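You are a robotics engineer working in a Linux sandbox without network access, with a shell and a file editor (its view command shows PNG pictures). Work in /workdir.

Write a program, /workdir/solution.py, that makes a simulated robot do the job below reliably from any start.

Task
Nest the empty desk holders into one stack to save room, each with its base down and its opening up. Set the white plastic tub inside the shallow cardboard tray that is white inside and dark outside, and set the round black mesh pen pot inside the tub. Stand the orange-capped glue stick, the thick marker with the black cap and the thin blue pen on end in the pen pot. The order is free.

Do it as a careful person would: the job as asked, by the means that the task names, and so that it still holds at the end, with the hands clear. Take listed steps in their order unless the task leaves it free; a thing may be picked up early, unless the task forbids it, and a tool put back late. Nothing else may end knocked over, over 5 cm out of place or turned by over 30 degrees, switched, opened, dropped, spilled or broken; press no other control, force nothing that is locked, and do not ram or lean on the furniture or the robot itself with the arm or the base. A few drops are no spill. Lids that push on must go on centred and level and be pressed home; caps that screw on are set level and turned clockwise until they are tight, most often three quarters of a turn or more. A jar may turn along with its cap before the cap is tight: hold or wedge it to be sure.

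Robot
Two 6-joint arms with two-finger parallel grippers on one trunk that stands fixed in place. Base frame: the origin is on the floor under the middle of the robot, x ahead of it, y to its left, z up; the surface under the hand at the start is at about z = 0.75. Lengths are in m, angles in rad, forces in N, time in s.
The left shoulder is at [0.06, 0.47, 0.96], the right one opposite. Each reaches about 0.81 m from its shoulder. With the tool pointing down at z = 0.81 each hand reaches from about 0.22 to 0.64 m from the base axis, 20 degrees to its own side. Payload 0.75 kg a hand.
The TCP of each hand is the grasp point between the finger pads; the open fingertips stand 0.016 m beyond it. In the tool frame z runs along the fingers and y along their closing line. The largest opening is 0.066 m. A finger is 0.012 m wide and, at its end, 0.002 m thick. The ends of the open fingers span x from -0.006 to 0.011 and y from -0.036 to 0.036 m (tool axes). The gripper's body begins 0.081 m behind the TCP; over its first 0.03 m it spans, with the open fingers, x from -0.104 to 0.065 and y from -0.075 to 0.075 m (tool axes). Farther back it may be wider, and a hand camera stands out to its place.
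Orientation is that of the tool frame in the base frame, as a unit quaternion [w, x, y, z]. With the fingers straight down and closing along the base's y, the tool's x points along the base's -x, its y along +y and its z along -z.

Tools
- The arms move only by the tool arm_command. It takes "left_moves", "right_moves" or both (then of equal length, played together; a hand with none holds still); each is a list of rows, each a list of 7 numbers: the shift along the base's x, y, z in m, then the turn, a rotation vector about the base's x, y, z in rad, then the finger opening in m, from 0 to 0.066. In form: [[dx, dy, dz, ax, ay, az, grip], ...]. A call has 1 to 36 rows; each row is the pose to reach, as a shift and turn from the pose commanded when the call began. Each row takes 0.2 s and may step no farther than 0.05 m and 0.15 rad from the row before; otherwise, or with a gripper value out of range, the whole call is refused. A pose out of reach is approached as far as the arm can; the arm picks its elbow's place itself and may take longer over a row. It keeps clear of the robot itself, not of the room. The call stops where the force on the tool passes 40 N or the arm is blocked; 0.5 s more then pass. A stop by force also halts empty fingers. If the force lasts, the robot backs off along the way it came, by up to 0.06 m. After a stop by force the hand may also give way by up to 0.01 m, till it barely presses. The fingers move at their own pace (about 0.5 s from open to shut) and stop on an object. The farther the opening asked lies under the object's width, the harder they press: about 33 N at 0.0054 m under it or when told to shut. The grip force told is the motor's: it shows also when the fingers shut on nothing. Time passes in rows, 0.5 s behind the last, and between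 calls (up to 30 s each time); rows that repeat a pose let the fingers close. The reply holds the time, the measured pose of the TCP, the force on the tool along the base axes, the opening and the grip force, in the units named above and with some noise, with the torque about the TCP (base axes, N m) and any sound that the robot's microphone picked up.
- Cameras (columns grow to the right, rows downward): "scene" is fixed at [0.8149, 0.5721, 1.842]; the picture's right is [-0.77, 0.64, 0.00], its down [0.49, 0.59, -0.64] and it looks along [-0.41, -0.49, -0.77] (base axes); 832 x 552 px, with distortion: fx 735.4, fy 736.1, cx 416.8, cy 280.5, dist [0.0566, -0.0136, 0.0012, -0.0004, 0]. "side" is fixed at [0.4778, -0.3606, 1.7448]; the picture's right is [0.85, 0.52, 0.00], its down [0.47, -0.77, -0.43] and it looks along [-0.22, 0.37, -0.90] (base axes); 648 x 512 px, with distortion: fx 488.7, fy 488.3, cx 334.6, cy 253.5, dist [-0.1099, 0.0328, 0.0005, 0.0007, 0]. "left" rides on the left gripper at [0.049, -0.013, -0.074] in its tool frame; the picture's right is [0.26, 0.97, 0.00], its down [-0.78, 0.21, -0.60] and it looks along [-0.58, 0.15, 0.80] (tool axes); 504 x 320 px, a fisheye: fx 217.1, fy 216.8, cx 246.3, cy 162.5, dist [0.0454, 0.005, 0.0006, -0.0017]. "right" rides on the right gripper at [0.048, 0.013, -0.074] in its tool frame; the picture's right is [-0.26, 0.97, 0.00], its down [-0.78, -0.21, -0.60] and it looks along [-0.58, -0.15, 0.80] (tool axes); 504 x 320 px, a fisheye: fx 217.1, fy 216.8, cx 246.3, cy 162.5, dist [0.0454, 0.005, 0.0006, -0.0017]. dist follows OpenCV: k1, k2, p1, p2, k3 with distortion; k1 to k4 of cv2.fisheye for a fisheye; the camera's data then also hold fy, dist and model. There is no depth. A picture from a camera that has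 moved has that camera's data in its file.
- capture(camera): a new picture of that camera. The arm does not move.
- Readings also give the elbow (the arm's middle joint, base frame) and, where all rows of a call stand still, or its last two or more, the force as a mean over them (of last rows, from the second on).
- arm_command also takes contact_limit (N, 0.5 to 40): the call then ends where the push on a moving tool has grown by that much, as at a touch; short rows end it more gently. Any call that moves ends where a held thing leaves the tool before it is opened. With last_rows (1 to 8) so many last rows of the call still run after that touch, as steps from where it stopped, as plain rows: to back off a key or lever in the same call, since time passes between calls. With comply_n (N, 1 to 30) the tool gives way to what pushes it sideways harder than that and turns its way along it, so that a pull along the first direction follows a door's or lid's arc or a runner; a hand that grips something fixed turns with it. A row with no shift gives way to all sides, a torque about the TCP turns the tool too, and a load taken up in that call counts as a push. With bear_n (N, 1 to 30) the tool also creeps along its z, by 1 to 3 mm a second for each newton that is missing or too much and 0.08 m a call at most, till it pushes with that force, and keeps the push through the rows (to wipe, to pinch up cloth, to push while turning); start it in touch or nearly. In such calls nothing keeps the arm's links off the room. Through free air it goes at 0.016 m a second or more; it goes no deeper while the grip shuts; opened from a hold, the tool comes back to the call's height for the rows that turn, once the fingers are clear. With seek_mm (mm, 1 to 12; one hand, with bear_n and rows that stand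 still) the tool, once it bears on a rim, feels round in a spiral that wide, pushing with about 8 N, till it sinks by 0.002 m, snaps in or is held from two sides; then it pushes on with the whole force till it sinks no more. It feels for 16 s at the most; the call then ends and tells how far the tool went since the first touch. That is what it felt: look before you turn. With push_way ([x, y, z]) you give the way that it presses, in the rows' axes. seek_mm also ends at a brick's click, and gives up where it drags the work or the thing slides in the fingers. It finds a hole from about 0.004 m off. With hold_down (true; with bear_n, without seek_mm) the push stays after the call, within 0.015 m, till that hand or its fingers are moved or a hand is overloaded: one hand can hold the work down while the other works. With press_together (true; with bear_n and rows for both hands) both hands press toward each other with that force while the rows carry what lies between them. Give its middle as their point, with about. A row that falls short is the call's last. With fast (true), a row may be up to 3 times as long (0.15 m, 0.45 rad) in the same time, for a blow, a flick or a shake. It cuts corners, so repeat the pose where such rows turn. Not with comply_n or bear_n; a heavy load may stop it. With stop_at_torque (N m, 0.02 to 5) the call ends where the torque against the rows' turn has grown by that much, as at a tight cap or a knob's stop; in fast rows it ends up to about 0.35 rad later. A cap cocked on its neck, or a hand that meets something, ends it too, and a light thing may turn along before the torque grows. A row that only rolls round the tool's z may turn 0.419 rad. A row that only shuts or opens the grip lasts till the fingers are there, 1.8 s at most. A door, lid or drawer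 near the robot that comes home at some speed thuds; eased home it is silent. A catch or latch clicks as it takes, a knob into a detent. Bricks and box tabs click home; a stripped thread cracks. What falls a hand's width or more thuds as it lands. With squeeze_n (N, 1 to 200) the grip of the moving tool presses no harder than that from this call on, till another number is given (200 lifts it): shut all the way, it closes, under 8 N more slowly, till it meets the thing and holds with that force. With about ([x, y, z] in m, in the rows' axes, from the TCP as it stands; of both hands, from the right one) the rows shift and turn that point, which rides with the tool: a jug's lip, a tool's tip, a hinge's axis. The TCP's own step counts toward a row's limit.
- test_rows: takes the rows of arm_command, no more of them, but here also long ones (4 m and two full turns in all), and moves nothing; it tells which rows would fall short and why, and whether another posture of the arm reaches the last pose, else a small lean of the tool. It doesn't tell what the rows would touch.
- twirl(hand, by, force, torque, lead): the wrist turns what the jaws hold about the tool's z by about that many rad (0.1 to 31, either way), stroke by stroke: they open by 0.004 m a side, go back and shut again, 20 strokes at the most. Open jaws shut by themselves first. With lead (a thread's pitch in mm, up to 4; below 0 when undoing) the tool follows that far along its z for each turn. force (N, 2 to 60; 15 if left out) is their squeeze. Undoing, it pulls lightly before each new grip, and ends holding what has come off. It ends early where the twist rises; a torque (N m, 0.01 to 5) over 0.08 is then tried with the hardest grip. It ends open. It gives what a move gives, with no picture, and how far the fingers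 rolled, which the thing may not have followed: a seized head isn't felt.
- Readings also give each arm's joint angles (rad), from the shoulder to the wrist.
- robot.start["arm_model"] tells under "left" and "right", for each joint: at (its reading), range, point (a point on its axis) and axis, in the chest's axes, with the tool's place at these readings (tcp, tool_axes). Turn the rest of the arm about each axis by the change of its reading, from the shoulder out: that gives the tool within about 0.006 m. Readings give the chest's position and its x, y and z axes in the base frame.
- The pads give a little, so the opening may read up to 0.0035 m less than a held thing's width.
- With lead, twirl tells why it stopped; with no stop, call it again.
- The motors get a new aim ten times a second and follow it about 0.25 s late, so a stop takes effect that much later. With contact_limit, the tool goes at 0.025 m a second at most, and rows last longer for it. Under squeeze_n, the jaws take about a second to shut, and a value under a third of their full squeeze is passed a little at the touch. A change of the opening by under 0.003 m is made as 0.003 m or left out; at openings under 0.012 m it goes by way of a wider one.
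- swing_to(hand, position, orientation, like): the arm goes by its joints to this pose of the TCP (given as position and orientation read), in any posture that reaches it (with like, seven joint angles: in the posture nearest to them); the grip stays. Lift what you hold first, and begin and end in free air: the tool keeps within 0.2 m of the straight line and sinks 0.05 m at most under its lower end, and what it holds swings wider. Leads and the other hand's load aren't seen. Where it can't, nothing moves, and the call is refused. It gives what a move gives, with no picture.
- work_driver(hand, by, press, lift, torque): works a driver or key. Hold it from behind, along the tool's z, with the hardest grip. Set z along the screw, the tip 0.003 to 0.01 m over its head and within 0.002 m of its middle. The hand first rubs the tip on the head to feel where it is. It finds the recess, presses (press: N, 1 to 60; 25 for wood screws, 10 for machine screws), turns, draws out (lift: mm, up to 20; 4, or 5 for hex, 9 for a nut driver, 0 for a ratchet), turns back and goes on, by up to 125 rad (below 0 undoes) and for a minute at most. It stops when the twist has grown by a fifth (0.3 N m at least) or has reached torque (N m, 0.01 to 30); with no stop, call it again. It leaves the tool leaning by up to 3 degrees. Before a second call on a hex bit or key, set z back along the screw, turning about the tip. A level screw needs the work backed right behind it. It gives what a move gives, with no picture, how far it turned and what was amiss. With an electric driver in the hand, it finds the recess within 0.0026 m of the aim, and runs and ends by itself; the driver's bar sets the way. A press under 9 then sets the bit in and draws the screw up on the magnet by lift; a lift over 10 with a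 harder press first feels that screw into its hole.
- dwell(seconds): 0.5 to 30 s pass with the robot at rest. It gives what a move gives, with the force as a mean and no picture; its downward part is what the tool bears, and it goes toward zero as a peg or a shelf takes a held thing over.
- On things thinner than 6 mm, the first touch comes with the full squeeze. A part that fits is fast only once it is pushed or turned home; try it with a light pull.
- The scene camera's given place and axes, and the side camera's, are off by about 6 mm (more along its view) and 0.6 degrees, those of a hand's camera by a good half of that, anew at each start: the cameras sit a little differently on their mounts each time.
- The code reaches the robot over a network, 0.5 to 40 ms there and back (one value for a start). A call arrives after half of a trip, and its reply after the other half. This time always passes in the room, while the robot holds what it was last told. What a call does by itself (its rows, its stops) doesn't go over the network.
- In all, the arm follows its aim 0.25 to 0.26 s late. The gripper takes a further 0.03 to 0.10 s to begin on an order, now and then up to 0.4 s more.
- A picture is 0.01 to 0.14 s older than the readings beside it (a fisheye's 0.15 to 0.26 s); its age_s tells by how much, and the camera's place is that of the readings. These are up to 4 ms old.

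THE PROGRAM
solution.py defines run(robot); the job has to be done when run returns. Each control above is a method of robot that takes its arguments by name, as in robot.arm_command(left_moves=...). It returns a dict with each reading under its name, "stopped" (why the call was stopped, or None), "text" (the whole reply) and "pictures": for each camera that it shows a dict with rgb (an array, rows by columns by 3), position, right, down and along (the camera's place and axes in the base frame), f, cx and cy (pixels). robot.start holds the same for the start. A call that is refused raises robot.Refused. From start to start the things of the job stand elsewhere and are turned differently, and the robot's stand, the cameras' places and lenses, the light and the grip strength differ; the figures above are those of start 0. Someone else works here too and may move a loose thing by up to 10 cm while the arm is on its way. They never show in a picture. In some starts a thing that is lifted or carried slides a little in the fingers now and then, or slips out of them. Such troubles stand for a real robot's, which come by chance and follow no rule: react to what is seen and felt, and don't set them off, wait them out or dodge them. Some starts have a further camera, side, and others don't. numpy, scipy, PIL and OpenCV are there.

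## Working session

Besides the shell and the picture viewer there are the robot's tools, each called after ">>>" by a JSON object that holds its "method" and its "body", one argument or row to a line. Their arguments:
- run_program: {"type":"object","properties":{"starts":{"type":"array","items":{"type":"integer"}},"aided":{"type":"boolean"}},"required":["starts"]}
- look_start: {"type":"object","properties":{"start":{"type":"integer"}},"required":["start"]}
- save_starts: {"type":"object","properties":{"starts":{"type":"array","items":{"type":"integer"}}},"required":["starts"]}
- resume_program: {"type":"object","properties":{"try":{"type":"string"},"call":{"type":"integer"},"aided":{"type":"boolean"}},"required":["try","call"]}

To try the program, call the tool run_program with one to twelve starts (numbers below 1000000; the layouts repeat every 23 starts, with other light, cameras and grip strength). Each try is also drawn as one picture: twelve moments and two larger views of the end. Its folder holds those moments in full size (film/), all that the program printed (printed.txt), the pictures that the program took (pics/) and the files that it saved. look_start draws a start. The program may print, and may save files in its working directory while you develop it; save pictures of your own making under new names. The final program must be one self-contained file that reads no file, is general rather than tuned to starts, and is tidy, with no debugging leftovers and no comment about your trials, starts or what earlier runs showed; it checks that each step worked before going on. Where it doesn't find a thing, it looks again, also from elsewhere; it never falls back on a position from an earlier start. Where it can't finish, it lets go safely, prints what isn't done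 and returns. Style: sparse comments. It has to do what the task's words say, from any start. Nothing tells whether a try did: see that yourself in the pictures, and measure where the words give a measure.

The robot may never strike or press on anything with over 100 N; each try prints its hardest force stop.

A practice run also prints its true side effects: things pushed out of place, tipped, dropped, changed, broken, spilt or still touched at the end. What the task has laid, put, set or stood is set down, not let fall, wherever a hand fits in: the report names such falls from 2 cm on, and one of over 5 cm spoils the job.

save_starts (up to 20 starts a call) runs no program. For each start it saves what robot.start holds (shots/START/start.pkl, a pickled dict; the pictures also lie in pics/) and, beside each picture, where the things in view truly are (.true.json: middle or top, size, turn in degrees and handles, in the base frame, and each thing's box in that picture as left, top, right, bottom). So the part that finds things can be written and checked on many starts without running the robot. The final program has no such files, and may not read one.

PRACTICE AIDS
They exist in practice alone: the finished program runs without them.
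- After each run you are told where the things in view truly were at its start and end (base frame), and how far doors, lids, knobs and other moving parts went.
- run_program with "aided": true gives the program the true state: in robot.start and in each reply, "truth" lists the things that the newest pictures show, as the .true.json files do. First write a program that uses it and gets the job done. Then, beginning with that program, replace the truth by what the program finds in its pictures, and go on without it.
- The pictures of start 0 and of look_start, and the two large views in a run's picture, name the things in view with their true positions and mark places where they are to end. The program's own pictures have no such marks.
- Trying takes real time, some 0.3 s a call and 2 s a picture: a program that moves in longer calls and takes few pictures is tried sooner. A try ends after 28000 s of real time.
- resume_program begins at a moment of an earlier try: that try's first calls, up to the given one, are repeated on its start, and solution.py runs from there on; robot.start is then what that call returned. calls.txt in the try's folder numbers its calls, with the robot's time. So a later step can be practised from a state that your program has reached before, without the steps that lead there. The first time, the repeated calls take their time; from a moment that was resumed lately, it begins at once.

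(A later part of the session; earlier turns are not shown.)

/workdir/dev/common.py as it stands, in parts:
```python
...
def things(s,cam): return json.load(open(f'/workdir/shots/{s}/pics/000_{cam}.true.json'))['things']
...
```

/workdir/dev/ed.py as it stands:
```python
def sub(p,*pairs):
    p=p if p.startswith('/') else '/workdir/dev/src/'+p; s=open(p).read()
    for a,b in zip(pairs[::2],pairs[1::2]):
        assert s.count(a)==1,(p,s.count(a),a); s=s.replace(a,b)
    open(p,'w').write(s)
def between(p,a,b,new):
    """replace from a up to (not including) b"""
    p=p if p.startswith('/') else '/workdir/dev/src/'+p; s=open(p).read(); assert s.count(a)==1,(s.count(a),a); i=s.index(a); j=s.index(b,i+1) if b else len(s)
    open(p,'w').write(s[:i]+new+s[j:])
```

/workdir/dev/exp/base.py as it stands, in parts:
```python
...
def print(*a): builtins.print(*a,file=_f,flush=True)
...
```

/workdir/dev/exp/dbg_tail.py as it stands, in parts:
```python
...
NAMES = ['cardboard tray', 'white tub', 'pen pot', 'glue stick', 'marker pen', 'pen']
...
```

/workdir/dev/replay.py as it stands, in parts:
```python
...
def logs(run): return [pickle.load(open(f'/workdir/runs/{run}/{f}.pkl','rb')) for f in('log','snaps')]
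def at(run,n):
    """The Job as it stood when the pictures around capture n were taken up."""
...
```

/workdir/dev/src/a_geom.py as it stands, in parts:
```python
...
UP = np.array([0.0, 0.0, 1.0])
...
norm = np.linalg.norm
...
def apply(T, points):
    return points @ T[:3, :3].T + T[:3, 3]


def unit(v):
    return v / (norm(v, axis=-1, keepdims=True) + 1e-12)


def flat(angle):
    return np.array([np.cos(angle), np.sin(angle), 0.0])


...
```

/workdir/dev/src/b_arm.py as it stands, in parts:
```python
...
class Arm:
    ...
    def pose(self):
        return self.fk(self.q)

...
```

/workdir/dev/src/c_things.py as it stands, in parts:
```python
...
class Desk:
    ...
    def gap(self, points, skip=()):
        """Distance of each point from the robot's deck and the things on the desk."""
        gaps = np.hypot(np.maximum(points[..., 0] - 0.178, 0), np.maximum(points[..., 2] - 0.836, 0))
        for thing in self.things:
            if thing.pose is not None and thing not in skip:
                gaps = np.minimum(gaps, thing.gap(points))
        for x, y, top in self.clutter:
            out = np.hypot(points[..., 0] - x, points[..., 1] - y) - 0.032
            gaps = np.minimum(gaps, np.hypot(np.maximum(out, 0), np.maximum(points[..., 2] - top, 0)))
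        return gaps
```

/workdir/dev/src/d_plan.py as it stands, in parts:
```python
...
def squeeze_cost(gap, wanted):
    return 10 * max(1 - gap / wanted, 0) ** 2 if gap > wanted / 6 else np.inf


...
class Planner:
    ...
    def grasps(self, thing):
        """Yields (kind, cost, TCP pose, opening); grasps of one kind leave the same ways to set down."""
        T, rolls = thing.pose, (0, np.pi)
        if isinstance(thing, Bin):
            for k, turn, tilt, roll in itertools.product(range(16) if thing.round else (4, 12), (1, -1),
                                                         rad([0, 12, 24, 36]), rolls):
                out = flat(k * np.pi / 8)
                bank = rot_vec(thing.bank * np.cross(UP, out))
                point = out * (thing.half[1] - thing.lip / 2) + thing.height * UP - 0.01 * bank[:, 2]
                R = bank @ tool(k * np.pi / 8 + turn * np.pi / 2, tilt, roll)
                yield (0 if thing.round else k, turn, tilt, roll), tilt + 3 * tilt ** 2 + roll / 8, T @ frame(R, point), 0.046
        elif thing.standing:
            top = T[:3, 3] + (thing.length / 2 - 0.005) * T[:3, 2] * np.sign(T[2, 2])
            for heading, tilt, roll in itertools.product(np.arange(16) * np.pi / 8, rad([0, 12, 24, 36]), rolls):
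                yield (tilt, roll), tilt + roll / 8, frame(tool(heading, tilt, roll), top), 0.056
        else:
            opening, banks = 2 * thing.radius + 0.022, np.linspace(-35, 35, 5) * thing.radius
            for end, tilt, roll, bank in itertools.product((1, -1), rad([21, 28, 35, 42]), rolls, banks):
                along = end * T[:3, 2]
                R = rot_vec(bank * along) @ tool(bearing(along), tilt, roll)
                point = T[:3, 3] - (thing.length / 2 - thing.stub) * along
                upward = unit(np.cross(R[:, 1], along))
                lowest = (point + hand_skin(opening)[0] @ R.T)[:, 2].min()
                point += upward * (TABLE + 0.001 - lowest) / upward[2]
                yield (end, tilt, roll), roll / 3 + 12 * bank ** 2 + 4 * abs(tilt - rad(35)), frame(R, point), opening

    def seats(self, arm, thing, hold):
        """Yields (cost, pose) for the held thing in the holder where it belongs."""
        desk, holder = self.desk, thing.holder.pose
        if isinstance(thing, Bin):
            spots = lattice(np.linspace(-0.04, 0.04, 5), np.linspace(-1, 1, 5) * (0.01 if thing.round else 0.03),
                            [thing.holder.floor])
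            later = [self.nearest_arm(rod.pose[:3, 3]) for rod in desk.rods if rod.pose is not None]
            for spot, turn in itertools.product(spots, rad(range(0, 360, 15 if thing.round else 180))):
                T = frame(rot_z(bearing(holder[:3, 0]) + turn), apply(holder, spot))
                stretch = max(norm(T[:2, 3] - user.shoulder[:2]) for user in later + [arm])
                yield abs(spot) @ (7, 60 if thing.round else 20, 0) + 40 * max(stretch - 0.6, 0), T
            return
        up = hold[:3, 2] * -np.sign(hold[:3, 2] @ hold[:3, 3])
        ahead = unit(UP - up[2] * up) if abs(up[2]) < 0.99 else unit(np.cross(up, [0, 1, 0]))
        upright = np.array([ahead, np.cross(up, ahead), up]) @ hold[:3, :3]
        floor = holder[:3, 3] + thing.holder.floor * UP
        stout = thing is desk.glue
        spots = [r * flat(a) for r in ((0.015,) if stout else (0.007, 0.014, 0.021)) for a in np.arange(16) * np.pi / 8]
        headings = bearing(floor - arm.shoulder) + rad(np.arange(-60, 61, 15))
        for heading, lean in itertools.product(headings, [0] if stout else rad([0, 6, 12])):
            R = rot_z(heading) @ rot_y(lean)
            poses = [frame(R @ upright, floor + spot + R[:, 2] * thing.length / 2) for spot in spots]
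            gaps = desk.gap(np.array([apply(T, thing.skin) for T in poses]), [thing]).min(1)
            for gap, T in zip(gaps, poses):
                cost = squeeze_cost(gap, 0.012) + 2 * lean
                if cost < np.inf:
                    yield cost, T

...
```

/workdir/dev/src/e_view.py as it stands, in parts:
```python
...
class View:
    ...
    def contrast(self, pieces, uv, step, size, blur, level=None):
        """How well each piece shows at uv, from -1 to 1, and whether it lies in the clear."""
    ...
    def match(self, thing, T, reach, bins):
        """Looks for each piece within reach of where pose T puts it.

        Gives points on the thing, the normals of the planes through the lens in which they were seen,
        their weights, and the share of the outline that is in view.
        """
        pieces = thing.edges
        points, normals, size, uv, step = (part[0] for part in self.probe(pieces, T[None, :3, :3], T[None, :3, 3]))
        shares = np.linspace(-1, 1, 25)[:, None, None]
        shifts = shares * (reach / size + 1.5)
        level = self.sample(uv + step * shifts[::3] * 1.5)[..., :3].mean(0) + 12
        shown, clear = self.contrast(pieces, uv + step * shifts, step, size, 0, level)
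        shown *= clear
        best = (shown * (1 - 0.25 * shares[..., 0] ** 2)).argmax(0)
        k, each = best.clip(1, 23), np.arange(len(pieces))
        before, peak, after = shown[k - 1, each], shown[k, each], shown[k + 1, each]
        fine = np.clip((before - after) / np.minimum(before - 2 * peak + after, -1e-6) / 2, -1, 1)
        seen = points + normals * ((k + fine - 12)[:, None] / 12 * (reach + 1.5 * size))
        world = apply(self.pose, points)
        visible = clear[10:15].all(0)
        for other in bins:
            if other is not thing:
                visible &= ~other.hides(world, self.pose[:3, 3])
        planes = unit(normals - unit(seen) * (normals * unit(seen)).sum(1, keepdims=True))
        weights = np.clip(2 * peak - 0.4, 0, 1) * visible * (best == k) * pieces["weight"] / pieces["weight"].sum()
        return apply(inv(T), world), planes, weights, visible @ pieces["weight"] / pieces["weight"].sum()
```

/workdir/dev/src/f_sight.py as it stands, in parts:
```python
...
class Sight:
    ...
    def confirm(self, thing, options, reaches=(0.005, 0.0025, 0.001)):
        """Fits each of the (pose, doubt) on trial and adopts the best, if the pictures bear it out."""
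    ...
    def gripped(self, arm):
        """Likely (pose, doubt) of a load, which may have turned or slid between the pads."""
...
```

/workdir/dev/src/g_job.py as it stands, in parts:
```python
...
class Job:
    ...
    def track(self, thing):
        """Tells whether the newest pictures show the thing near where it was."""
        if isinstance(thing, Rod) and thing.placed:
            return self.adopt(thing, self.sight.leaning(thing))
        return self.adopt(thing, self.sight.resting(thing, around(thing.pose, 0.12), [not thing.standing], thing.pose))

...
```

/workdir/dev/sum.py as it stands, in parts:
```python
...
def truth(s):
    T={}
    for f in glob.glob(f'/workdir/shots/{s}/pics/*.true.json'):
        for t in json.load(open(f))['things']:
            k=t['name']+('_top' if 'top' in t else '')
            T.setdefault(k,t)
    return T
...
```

```bash
cd /workdir/dev && python3 - <<'E'
from ed import *
sub('c_things.py','- y) - 0.032','- y) - 0.022')
sub('d_plan.py','(thing.length / 2 - 0.005) * T[:3, 2]','(thing.length / 2 - 0.002) * T[:3, 2]',
'''        spots = [r * flat(a) for r in ((0.015,) if stout else (0.007, 0.014, 0.021)) for a in np.arange(16) * np.pi / 8]
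''','''        radii = (0.01, 0.014) if stout else (0.007, 0.014, 0.021)
        spots = [r * flat(a) for r in radii for a in np.arange(16) * np.pi / 8]
''','''            for gap, T in zip(gaps, poses):
                cost = squeeze_cost(gap, 0.012) + 2 * lean
''','''            for gap, spot, T in zip(gaps, spots, poses):
                cost = squeeze_cost(gap, 0.012) + 2 * lean + 300 * (radii[-1] - norm(spot)) * stout
''')
E
python3 plan_test.py 16 8 18 1 & MOVE=0.05 python3 plan_test.py > /tmp/pt1.txt; wait; MOVE=0.09 SEED=1 python3 plan_test.py > /tmp/pt2.txt; grep -h "NO\|[lr]1[0-9]\." /tmp/pt1.txt /tmp/pt2.txt
```

```text
16|r 1.0 t19 h0,0 q2.0,1.2|l 1.0 t12 h0,0 q2.1,1.0|l 3.9 t24 h0,3 q2.1,1.1|l 7.1 t27 h3,0 q1.9,1.8|l 0.9 t35 h0,0 q1.4,1.2
 8|r 0.3 t19 h0,0 q2.1,1.5|l 1.0 t12 h0,0 q2.3,1.0|l 3.7 t24 h0,3 q1.8,1.0|l11.2 t27 h7,0 q1.7,1.8|l 2.4 t42 h0,1 q1.4,0.9
18|r 4.4 t19 h0,0 q2.0,1.1|l 5.2 t36 h0,0 q1.5,1.0|l 6.5 t36 h0,4 q1.7,0.9|l10.2 t27 h7,0 q1.2,1.2|l 2.2 t36 h0,0 q2.2,0.9
 1|r 2.8 t19 h0,0 q2.4,1.8|l 2.6 t24 h0,0 q2.4,1.0|l 4.9 t24 h0,1 q1.5,0.7|l 4.5 t27 h1,0 q1.3,1.7|l 5.8 t35 h0,1 q2.1,1.1
 1|r 2.8 t19 h0,0 q2.3,1.8|l 2.6 t24 h0,0 q2.3,1.0|l 5.0 t24 h0,1 q1.2,0.7|NO marker [0.53 0.02]|l 1.4 t28 h0,0 q2.2,1.3
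 6|r 1.1 t19 h0,0 q1.5,1.2|l 1.0 t12 h0,0 q2.2,1.0|l 3.9 t24 h0,3 q1.9,1.1|NO marker [0.58 0.21]|l 1.7 t36 h0,0 q2.5,1.2
10|r 0.2 t19 h0,0 q2.1,1.3|l 1.0 t 0 h0,0 q2.4,0.9|l 3.6 t24 h0,2 q2.2,1.1|l 2.0 t35 h0,0 q2.2,1.3|l11.1 t23 h5,1 q1.8,1.7
 0|r 1.6 t19 h0,0 q2.2,1.7|l 1.3 t12 h0,0 q2.4,0.9|l 4.3 t24 h0,3 q2.3,1.0|l 4.1 t27 h0,0 q1.9,1.3|l12.1 t23 h6,2 q2.4,1.1
 7|r 0.4 t19 h0,0 q1.8,1.5|l 1.0 t12 h0,0 q2.4,1.0|l 3.7 t24 h0,3 q1.6,1.0|l 1.8 t36 h0,0 q1.9,1.3|l13.3 t23 h4,6 q1.4,1.5
 8|r 0.4 t19 h0,0 q2.4,1.5|l 1.0 t12 h0,0 q2.1,1.0|l 3.7 t24 h0,3 q1.4,1.0|NO marker [0.61 0.14]|l 3.2 t23 h1,0 q2.2,1.6
```

```bash
cd /workdir/dev && cat > ev.py <<'E'
"""ev.py RUNS.. : in-hand estimates against the truth, per option"""
from replay import *
def truth_of(J,th): return J.robot.truth[NAMES[J.desk.things.index(th)]]
mid=lambda th:apply(th.pose,UP*th.height/2) if isinstance(th,Bin) else th.pose[:3,3]
lean=lambda T:np.degrees(np.arccos(abs(T[2,2])))
only=os.environ.get('ONLY','')
for run in sys.argv[1:]:
    for s in logs(run)[1]:
        if len(s['shots'])!=2 or not any(a[2] for a in s['arms']): continue
        J=at(run,s['shots'][0]); arm=next(a for a in J.arms if a.load); th=arm.load; S=J.sight
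        if only not in th.name: continue
        J.track(th.holder); g=mid(th.holder)-truth_of(J,th.holder)['centre']; t=truth_of(J,th); out=[]
        err=lambda:f"{norm((mid(th)-t['centre']-g))*1e3:.0f}mm/{lean(th.pose):.0f}d"
        e0=err(); ev=S.evidence
        def evidence(x): v=ev(x); out.append(f'{err()}:{v:.2f}'); return v
        S.evidence=evidence; ok=S.confirm(th,S.gripped(arm))
        print(run[-2:],s['shots'][0],th.name[:5],'tilt',t.get('tilt'),'|',e0,'|',*out,'|',err(),'' if ok else 'NO',flush=True)
E
ONLY=pot python3 ev.py 011_start7{0,1,2,3}; ONLY=glue python3 ev.py 011_start7{0,1,2,3}
```

```text
70 75 pen p tilt 3 | 2mm/0d | 0mm/1d:0.16 12mm/4d:0.16 14mm/18d:0.21 | 14mm/18d 
70 106 pen p tilt 7 | 7mm/1d | 6mm/1d:0.12 3mm/8d:0.25 4mm/7d:0.24 | 3mm/8d 
71 75 pen p tilt 0 | 4mm/0d | 4mm/3d:0.28 5mm/5d:0.23 6mm/8d:0.23 | 4mm/3d 
71 78 pen p tilt 4 | 3mm/1d | 3mm/1d:0.13 3mm/5d:0.30 2mm/5d:0.29 | 3mm/5d 
71 91 pen p tilt 2 | 7mm/1d | 6mm/3d:0.26 5mm/3d:0.44 4mm/3d:0.38 | 5mm/3d 
72 74 pen p tilt 0 | 5mm/1d | 4mm/2d:0.18 8mm/7d:0.25 7mm/7d:0.25 | 7mm/7d 
72 78 pen p tilt 8 | 5mm/0d | 6mm/3d:0.33 10mm/9d:0.21 10mm/10d:0.29 | 6mm/3d 
72 81 pen p tilt 4 | 4mm/1d | 5mm/1d:0.34 3mm/5d:0.38 4mm/4d:0.38 | 5mm/1d 
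72 94 pen p tilt 4 | 5mm/1d | 4mm/2d:0.35 4mm/1d:0.40 4mm/2d:0.38 | 4mm/2d 
73 74 pen p tilt 3 | 2mm/0d | 3mm/0d:0.21 3mm/2d:0.20 3mm/1d:0.20 | 2mm/0d 
73 77 pen p tilt 3 | 1mm/0d | 2mm/0d:0.20 3mm/4d:0.20 5mm/5d:0.20 | 2mm/0d 
73 89 pen p tilt 3 | 2mm/0d | 3mm/1d:0.29 3mm/1d:0.29 2mm/1d:0.27 | 3mm/1d 
70 139 glue  tilt 1 | 4mm/1d | 2mm/1d:0.15 2mm/4d:0.11 3mm/6d:0.12 | 2mm/1d 
70 142 glue  tilt 1 | 1mm/0d | 1mm/2d:0.13 1mm/2d:0.18 1mm/5d:0.10 | 1mm/2d 
70 153 glue  tilt 1 | 2mm/2d | 3mm/3d:0.19 2mm/3d:0.17 8mm/12d:0.15 | 3mm/3d 
71 108 glue  tilt 1 | 3mm/0d | 2mm/1d:0.06 1mm/1d:0.07 24mm/26d:-0.02 | 2mm/1d 
71 111 glue  tilt 3 | 1mm/0d | 1mm/2d:0.25 2mm/3d:0.24 8mm/27d:0.26 | 1mm/2d 
71 124 glue  tilt 1 | 3mm/2d | 2mm/1d:0.11 3mm/4d:0.22 20mm/28d:0.21 | 3mm/4d 
71 130 glue  tilt 23 | 15mm/0d | 13mm/3d:0.29 5mm/10d:0.43 5mm/12d:0.43 | 5mm/12d 
71 133 glue  tilt 21 | 7mm/1d | 7mm/1d:0.33 5mm/8d:0.38 4mm/11d:0.40 | 4mm/11d 
71 137 glue  tilt 12 | 3mm/0d | 4mm/3d:0.44 3mm/7d:0.39 6mm/7d:0.52 | 6mm/7d 
71 141 glue  tilt 10 | 4mm/0d | 1mm/5d:0.36 1mm/9d:0.43 28mm/18d:0.11 | 1mm/9d 
71 144 glue  tilt 4 | 1mm/1d | 0mm/5d:0.41 1mm/7d:0.40 14mm/19d:0.03 | 0mm/5d 
71 177 glue  tilt 0 | 2mm/0d | 1mm/1d:0.61 1mm/1d:0.61 21mm/25d:0.17 | 1mm/1d 
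71 180 glue  tilt 1 | 2mm/0d | 2mm/0d:0.55 2mm/1d:0.56 5mm/16d:0.34 | 2mm/1d 
71 193 glue  tilt 0 | 2mm/2d | 3mm/0d:0.27 4mm/6d:0.31 14mm/11d:0.18 | 4mm/6d 
72 111 glue  tilt 1 | 1mm/0d | 1mm/0d:0.22 3mm/4d:0.28 22mm/27d:0.11 | 3mm/5d 
72 114 glue  tilt 1 | 1mm/0d | 1mm/1d:0.25 1mm/1d:0.25 26mm/33d:0.01 | 1mm/1d 
72 126 glue  tilt 0 | 2mm/1d | 2mm/1d:0.18 2mm/4d:0.13 25mm/29d:0.26 | 25mm/29d 
72 132 glue  tilt 28 | 22mm/1d | 28mm/5d:-0.07 29mm/5d:-0.06 13mm/2d:0.00 | 13mm/2d 
72 166 glue  tilt 0 | 3mm/0d | 2mm/0d:0.22 2mm/1d:0.21 36mm/36d:-0.41 | 2mm/0d 
72 169 glue  tilt 1 | 2mm/0d | 2mm/1d:0.28 2mm/0d:0.27 30mm/37d:-0.28 | 2mm/1d 
72 181 glue  tilt 1 | 2mm/1d | 1mm/2d:0.24 4mm/4d:0.19 6mm/3d:0.20 | 1mm/2d 
73 106 glue  tilt 1 | 4mm/0d | 2mm/1d:0.23 3mm/4d:0.24 2mm/1d:0.24 | 2mm/1d 
73 109 glue  tilt 1 | 2mm/0d | 1mm/2d:0.10 1mm/3d:0.08 1mm/3d:0.07 | 1mm/2d 
73 122 glue  tilt 1 | 5mm/1d | 4mm/1d:0.01 6mm/2d:0.04 13mm/14d:0.11 | 13mm/13d 
```

```bash
cd /workdir/dev && python3 - <<'E'
from ed import *
sub('e_view.py','''        shown, clear = self.contrast(pieces, uv + step * shifts, step, size, 0, level)
        shown *= clear
''','''        # Averaging along each piece keeps the wires of a mesh from passing for it.
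        beside = np.linspace(-2, 2, 3)[:, None, None, None] * unit(step[:, ::-1] * (1, -1))
        shown, clear = self.contrast(pieces, uv + step * shifts + beside, step, size, 0, level)
        shown, clear = shown.mean(0) * clear[1], clear[1]
''')
E
ONLY=pot python3 ev.py 011_start7{0,1,2,3}; ONLY=marker python3 ev.py 011_start7{1,2,3};  ONLY=blue python3 ev.py 011_start7{1,2,3}
```

```text
70 75 pen p tilt 3 | 2mm/0d | 1mm/1d:0.14 11mm/4d:0.04 14mm/18d:0.17 | 14mm/18d 
70 106 pen p tilt 7 | 7mm/1d | 4mm/2d:0.05 3mm/8d:0.20 5mm/9d:0.14 | 3mm/8d 
71 75 pen p tilt 0 | 4mm/0d | 4mm/3d:0.19 5mm/3d:0.20 5mm/6d:0.20 | 4mm/3d 
71 78 pen p tilt 4 | 3mm/1d | 3mm/1d:0.08 2mm/6d:0.21 2mm/5d:0.19 | 2mm/6d 
71 91 pen p tilt 2 | 7mm/1d | 1mm/1d:0.38 5mm/3d:0.39 4mm/3d:0.38 | 1mm/1d 
72 74 pen p tilt 0 | 5mm/1d | 4mm/3d:0.25 7mm/6d:0.19 7mm/6d:0.22 | 4mm/3d 
72 78 pen p tilt 8 | 5mm/0d | 7mm/5d:0.23 5mm/5d:0.22 11mm/10d:0.21 | 7mm/5d 
72 81 pen p tilt 4 | 5mm/1d | 4mm/1d:0.28 3mm/4d:0.32 4mm/3d:0.32 | 4mm/3d 
72 94 pen p tilt 4 | 5mm/1d | 4mm/2d:0.36 4mm/2d:0.38 4mm/2d:0.38 | 4mm/2d 
73 74 pen p tilt 3 | 2mm/0d | 3mm/0d:0.18 3mm/2d:0.18 3mm/1d:0.21 | 3mm/0d 
73 77 pen p tilt 3 | 1mm/0d | 2mm/0d:0.18 3mm/4d:0.19 6mm/6d:0.15 | 2mm/0d 
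73 89 pen p tilt 3 | 2mm/0d | 2mm/1d:0.26 4mm/1d:0.27 2mm/1d:0.25 | 2mm/1d 
71 216 marke tilt 90 | 6mm/1d | 6mm/3d:0.24 6mm/3d:0.24 9mm/4d:0.26 | 6mm/3d 
71 219 marke tilt 92 | 7mm/1d | 8mm/0d:0.23 8mm/0d:0.23 8mm/0d:0.23 | 8mm/0d 
71 232 marke tilt 91 | 3mm/1d | 3mm/0d:0.05 1mm/1d:0.05 6mm/4d:0.06 | 3mm/0d 
72 202 marke tilt 89 | 8mm/1d | 8mm/1d:0.26 8mm/1d:0.26 9mm/2d:0.27 | 8mm/1d 
72 205 marke tilt 91 | 8mm/1d | 9mm/0d:0.18 8mm/1d:0.18 12mm/2d:0.18 | 9mm/0d 
72 218 marke tilt 90 | 5mm/0d | 5mm/0d:-0.14 11mm/5d:-0.12 25mm/19d:-0.13 | 5mm/0d NO
73 145 marke tilt 89 | 9mm/1d | 10mm/1d:0.04 10mm/0d:0.04 10mm/2d:0.04 | 10mm/1d 
73 148 marke tilt 89 | 12mm/0d | 11mm/1d:0.03 10mm/1d:0.04 11mm/1d:0.03 | 11mm/1d 
73 161 marke tilt 89 | 7mm/1d | 6mm/1d:0.01 6mm/3d:0.01 14mm/21d:0.05 | 14mm/21d 
71 253 blue  tilt 89 | 7mm/1d | 6mm/1d:0.32 8mm/2d:0.33 6mm/2d:0.33 | 6mm/1d 
71 256 blue  tilt 90 | 6mm/0d | 6mm/0d:0.34 5mm/0d:0.34 8mm/1d:0.34 | 6mm/0d 
71 270 blue  tilt 89 | 4mm/1d | 3mm/1d:0.07 11mm/3d:0.15 12mm/3d:0.15 | 12mm/3d 
72 240 blue  tilt 89 | 3mm/0d | 3mm/1d:0.40 6mm/4d:0.48 8mm/4d:0.48 | 8mm/4d 
72 243 blue  tilt 90 | 3mm/0d | 3mm/0d:0.37 3mm/1d:0.37 6mm/3d:0.44 | 6mm/3d 
72 258 blue  tilt 90 | 5mm/1d | 4mm/2d:-0.02 3mm/5d:-0.03 20mm/2d:-0.01 | 5mm/1d NO
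73 210 blue  tilt 90 | 6mm/1d | 6mm/1d:0.39 6mm/1d:0.39 4mm/5d:0.40 | 6mm/1d 
73 215 blue  tilt 91 | 4mm/1d | 4mm/1d:0.38 6mm/3d:0.38 8mm/6d:0.38 | 4mm/1d 
73 218 blue  tilt 91 | 5mm/0d | 5mm/0d:0.40 5mm/0d:0.40 4mm/1d:0.40 | 5mm/0d 
73 232 blue  tilt 90 | 1mm/1d | 1mm/2d:-0.01 5mm/2d:-0.02 6mm/3d:-0.02 | 1mm/1d NO
```

```bash
cd /workdir/dev; wc -l src/*.py; cat src/a_geom.py src/b_arm.py
```

```text
   96 src/a_geom.py
  176 src/b_arm.py
  169 src/c_things.py
  201 src/d_plan.py
  145 src/e_view.py
  243 src/f_sight.py
  318 src/g_job.py
 1348 total
"""Nests the tub in the tray and the pen pot in the tub, then stands three sticks in the pot."""
import itertools

import cv2
import numpy as np
from scipy.spatial.transform import Rotation

TABLE = 0.75
UP = np.array([0.0, 0.0, 1.0])
rad = np.radians
norm = np.linalg.norm
inv = np.linalg.inv


class Trouble(Exception):
    pass


def rot_y(a):
    c, s = np.cos(a), np.sin(a)
    return np.array([[c, 0, s], [0, 1, 0], [-s, 0, c]])


def rot_z(a):
    c, s = np.cos(a), np.sin(a)
    return np.array([[c, -s, 0], [s, c, 0], [0, 0, 1]])


def rot_vec(v):
    return cv2.Rodrigues(np.asarray(v, float))[0]


def turn_between(A, B):
    return Rotation.from_matrix(B[:3, :3] @ A[:3, :3].T).as_rotvec()


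def frame(R=np.eye(3), p=(0, 0, 0)):
    T = np.eye(4)
    T[:3, :3], T[:3, 3] = R, p
    return T


def shifted(T, d):
    return frame(T[:3, :3], T[:3, 3] + d)


def blend(A, B, share):
    return frame(rot_vec(share * turn_between(A, B)) @ A[:3, :3], (A + share * (B - A))[:3, 3])


def distance(A, B):
    """Shift and turn between two poses as one length."""
    return norm((B - A)[:3, 3]) + 0.08 * norm(turn_between(A, B))


def apply(T, points):
    return points @ T[:3, :3].T + T[:3, 3]


def unit(v):
    return v / (norm(v, axis=-1, keepdims=True) + 1e-12)


def flat(angle):
    return np.array([np.cos(angle), np.sin(angle), 0.0])


def bearing(v):
    return np.arctan2(v[1], v[0])


def tool(heading, tilt=0.0, roll=0.0):
    """Fingers down, then tipped toward the heading about their closing line."""
    return rot_z(heading) @ rot_y(np.pi - tilt) @ rot_z(roll)


def lattice(*axes):
    return np.stack(np.meshgrid(*axes, indexing="ij"), -1).reshape(-1, len(axes))


def box_skin(low, high, step):
    points = lattice(*[np.linspace(a, b, int((b - a) / step) + 2) for a, b in zip(low, high)])
    return points[(np.isclose(points, low) | np.isclose(points, high)).any(1)]


def rounded_loop(a, b, r, z, step):
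    """Points and tangents, anticlockwise round a rounded rectangle."""
    angles = (np.arange(4)[:, None] + np.linspace(0, 1, 12)).ravel() * np.pi / 2
    centres = np.repeat([(1, 1), (-1, 1), (-1, -1), (1, -1)], 12, 0) * (a - r, b - r)
    corners = centres + r * np.c_[np.cos(angles), np.sin(angles)]
    corners = np.c_[np.vstack([corners, corners[:1]]), np.full(49, z)]
    run = np.r_[0, np.cumsum(norm(np.diff(corners, axis=0), axis=1) + 1e-9)]
    count = max(int(run[-1] / step), 8)
    at = (np.arange(count) + 0.5) * run[-1] / count
    points = np.stack([np.interp(at, run, c) for c in corners.T], 1)
    return points, unit(np.roll(points, -1, 0) - np.roll(points, 1, 0))


UPPER, FORE, HAND, CRANK = np.hypot(0.3, 0.06), 0.3, 0.1997, np.arctan2(0.06, 0.3)
LOW = np.array([-2.9, -1.7, 0.6, -2.9, 0.2, -2.9])
HIGH = np.array([2.9, 1.15, 2.85, 2.9, 2.1, 2.9])
LEEWAY = np.array([0.1, 0.04, 0.15, 0.1, 0.06, 0.1])
PLAY = rad([0.12, 0, 0.31, 0.17, 0.21, 0.19])
GIVE = rad(0.378)  # of the shoulder, per N m
OPEN = 0.066


def hand_skin(opening):
    """Points on the gripper in the tool frame; the fingers come first."""
    parts = []
    for depth in np.arange(0, 0.09, 0.007):
        half, thick = min(0.008 + 0.27 * depth, 0.03), min(0.002 + 0.3 * depth, 0.024)
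        across = 0.002 + np.linspace(-half, half, int(half / 0.004) + 1)
        faces = opening / 2 + np.array([0, thick])
        parts.append(lattice(across, np.r_[faces, -faces], [0.016 - depth]))
    return np.vstack(parts), BODY


BODY = np.vstack([
    box_skin((-0.032, -0.075, -0.12), (0.032, 0.075, -0.078), 0.016),
    box_skin((0.035, -0.03, -0.1), (0.066, 0.03, -0.066), 0.016),
    box_skin((-0.104, -0.025, -0.14), (-0.05, 0.025, -0.085), 0.016),
    *[rounded_loop(r, r, r, z, 0.016)[0] for r in (0.05, 0.085) for z in (-0.145, -0.19)]])
HAND_BALLS = np.array([(0, 0, -0.005, 0.018), (0, 0, -0.04, 0.04), (0, 0, -0.1, 0.08), (-0.075, 0, -0.11, 0.045),
                       (0, 0, -0.17, 0.08)])


class Arm:
    """Joint angles here are the true ones: the readings plus the estimated offsets.

    Slack is how far each joint's command is ahead of the joint, which friction holds back.
    """

    def __init__(self, robot, name):
        self.robot, self.name = robot, name
        self.side = 1 if name == "left" else -1
        self.shoulder = np.array([0.06, 0.47 * self.side, 0.96])
        self.offset = np.zeros(6)
        self.mount = np.eye(4)
        self.slack = np.zeros(6)
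        self.opening = OPEN
        self.other = self.load = self.hold = self.source = self.aimed = None
        self.note(robot.start)

    def note(self, reply):
        j, s = reply[self.name + "_joint angles"], -self.side
        self.read = np.array([s * j[0], j[1], j[3], s * j[4], j[5], s * j[6]])
        self.width = reply[self.name + "_grip_width"]
        torque = np.cross(self.wrist(self.read) - self.shoulder, reply[self.name + "_ft_force"])
        self.slack[1] = -GIVE * rot_z(self.read[0])[:, 1] @ torque
        if self.load:
            self.load.pose = self.pose @ self.hold

    @property
    def q(self):
        return self.read + self.offset

    @property
    def pose(self):
        return self.fk(self.q)

    def elbow(self, q):
        return self.shoulder + UPPER * (rot_z(q[0]) @ rot_y(q[1] + CRANK))[:, 2]

    def wrist(self, q):
        return self.elbow(q) + FORE * (rot_z(q[0]) @ rot_y(q[1] + q[2]))[:, 2]

    def fk(self, q):
        R = rot_z(q[0]) @ rot_y(q[1] + q[2]) @ rot_z(q[3]) @ rot_y(q[4]) @ rot_z(q[5])
        return frame(R, self.wrist(q) + HAND * R[:, 2])

    def hinges(self, q):
        """The twist of each joint about the base's origin, one to a column."""
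        waist = rot_z(q[0])
        fore = waist @ rot_y(q[1] + q[2])
        axes = np.array([UP, waist[:, 1], waist[:, 1], fore[:, 2], (fore @ rot_z(q[3]))[:, 1], self.fk(q)[:3, 2]])
        points = [self.shoulder] * 2 + [self.elbow(q)] * 2 + [self.wrist(q)] * 2
        return np.c_[axes, np.cross(points, axes)].T

    def balls(self, q):
        """Rows of x, y, z, radius that cover the hand and the forearm."""
        hand, fore = apply(self.fk(q), HAND_BALLS[:, :3]), np.linspace(self.elbow(q), self.wrist(q), 6)
        return np.vstack([np.c_[hand, HAND_BALLS[:, 3]], np.c_[fore, [0.05] * 6]])

    def eye_on(self, target, heading, slant, away, spin=0.0):
        """The TCP pose that shows the target in the part of the picture that the fingers leave free."""
        R = tool(heading, slant, spin)
        eye, R = target - away * R[:, 2], R @ rot_y(rad(10))
        return frame(R, eye - R @ (0.049, -0.013 * self.side, -0.074))

    def ik(self, T, leeway=0.0):
        w = T[:3, 3] - HAND * T[:3, 2] - self.shoulder
        cosine = (w @ w - UPPER ** 2 - FORE ** 2) / (2 * UPPER * FORE)
        if abs(cosine) >= 1:
            return None
        bend = np.arccos(cosine)
        pitch = np.arctan2(norm(w[:2]), w[2]) - np.arctan2(FORE * np.sin(bend), UPPER + FORE * cosine)
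        M = (rot_z(bearing(w)) @ rot_y(pitch + bend)).T @ T[:3, :3]
        q = np.array([bearing(w), pitch - CRANK, bend + CRANK, np.arctan2(M[1, 2], M[0, 2]),
                      np.arccos(np.clip(M[2, 2], -1, 1)), np.arctan2(M[2, 1], -M[2, 0])])
        return q if (q > LOW - leeway * LEEWAY).all() and (q < HIGH + leeway * LEEWAY).all() else None

    @staticmethod
    def strain(q):
        """Cost of a posture that is near a limit, stretched out or straight in the wrist."""
        low = np.maximum(LOW + [0.3, 0.3, 0.6, 0.3, 0.35, 0.35] - q, 0)
        high = np.maximum(q - HIGH + [0.3, 0.2, 0.35, 0.3, 0.2, 0.35], 0)
        return 8 * (low @ low + high @ high) + 0.05 * abs(q[3]) + 20 * max(0.85 - q[2], 0)

    def line(self, A, B):
        count, path = int(distance(A, B) / 0.012) + 1, []
        for share in np.arange(1, count + 1) / count:
            q = self.ik(blend(A, B, share), leeway=1)
            if q is None or path and abs(q - path[-1]).max() > 0.4:
                return None
            path.append(q)
        return path

    @staticmethod
    def sweep(q0, q1):
        count = int((abs(q1 - q0) * [2, 2, 2, 1, 1, 1]).max() / 0.08) + 1
        return list(np.linspace(q0, q1, count + 1)[1:])

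    def aim(self, q, slack):
        """The joint angles to command so that the soft joints come to rest at q."""
        return q - self.offset + slack - [0, 0.047 * norm((self.wrist(q) - self.shoulder)[:2]), 0, 0, 0, 0]

    def play(self, q):
        """The slack of joints that turn backward and forward."""
        reach, low, high = norm((self.wrist(q) - self.shoulder)[:2]), -PLAY, PLAY.copy()
        low[1], high[1] = -GIVE * (2 + 4.4 * reach), GIVE * (1.15 + 2.15 * reach)
        return low, high

    def pace(self, aims, step):
        poses = [self.fk(q) for q in aims]
        spans = [max(norm((B - A)[:3, 3]), norm(turn_between(A, B)) / 3.6, abs(dq).max() / 5)
                 for A, B, dq in zip(poses, poses[1:], np.diff(aims, axis=0))]
        run = np.r_[0, np.cumsum(spans)]
        at = np.linspace(0, run[-1], int(run[-1] / step) + 2)
        return [self.fk(q) for q in np.stack([np.interp(at, run, joint) for joint in np.transpose(aims)], 1)]

    def send(self, poses):
        """Leads the command from the first pose through the rest; tells what stopped the arm."""
        poses = poses + poses[-1:]
        for k in range(0, len(poses) - 1, 36):
            rows = [[*(T - poses[k])[:3, 3], *turn_between(poses[k], T), self.opening] for T in poses[k + 1:k + 37]]
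            reply = self.robot.arm_command(**{self.name + "_moves": np.array(rows).tolist()})
            for arm in (self, self.other):
                arm.slack = arm.slack * (not reply["stopped"])
                arm.note(reply)
            if reply["stopped"]:
                return reply["stopped"]
        return None

    def follow(self, path, step):
        last = self.q
        aims = [self.aim(last, self.slack)]
        for goal in path:
            self.slack = np.clip(self.slack + 10 * (goal - last), *self.play(goal))
            aims += [self.aim(last, self.slack), self.aim(goal, self.slack)]
            last = goal
        self.aimed = aims[-1]
        return self.send(self.pace(aims, step))

    def relax(self):
        """Takes back the push of a move that fell short."""
        self.slack = np.zeros(6)
        self.send(self.pace([self.aimed, self.aim(self.q, self.slack)], 0.02))

    def grip(self, opening):
        self.opening = opening
        self.send([self.pose] * 4)
```

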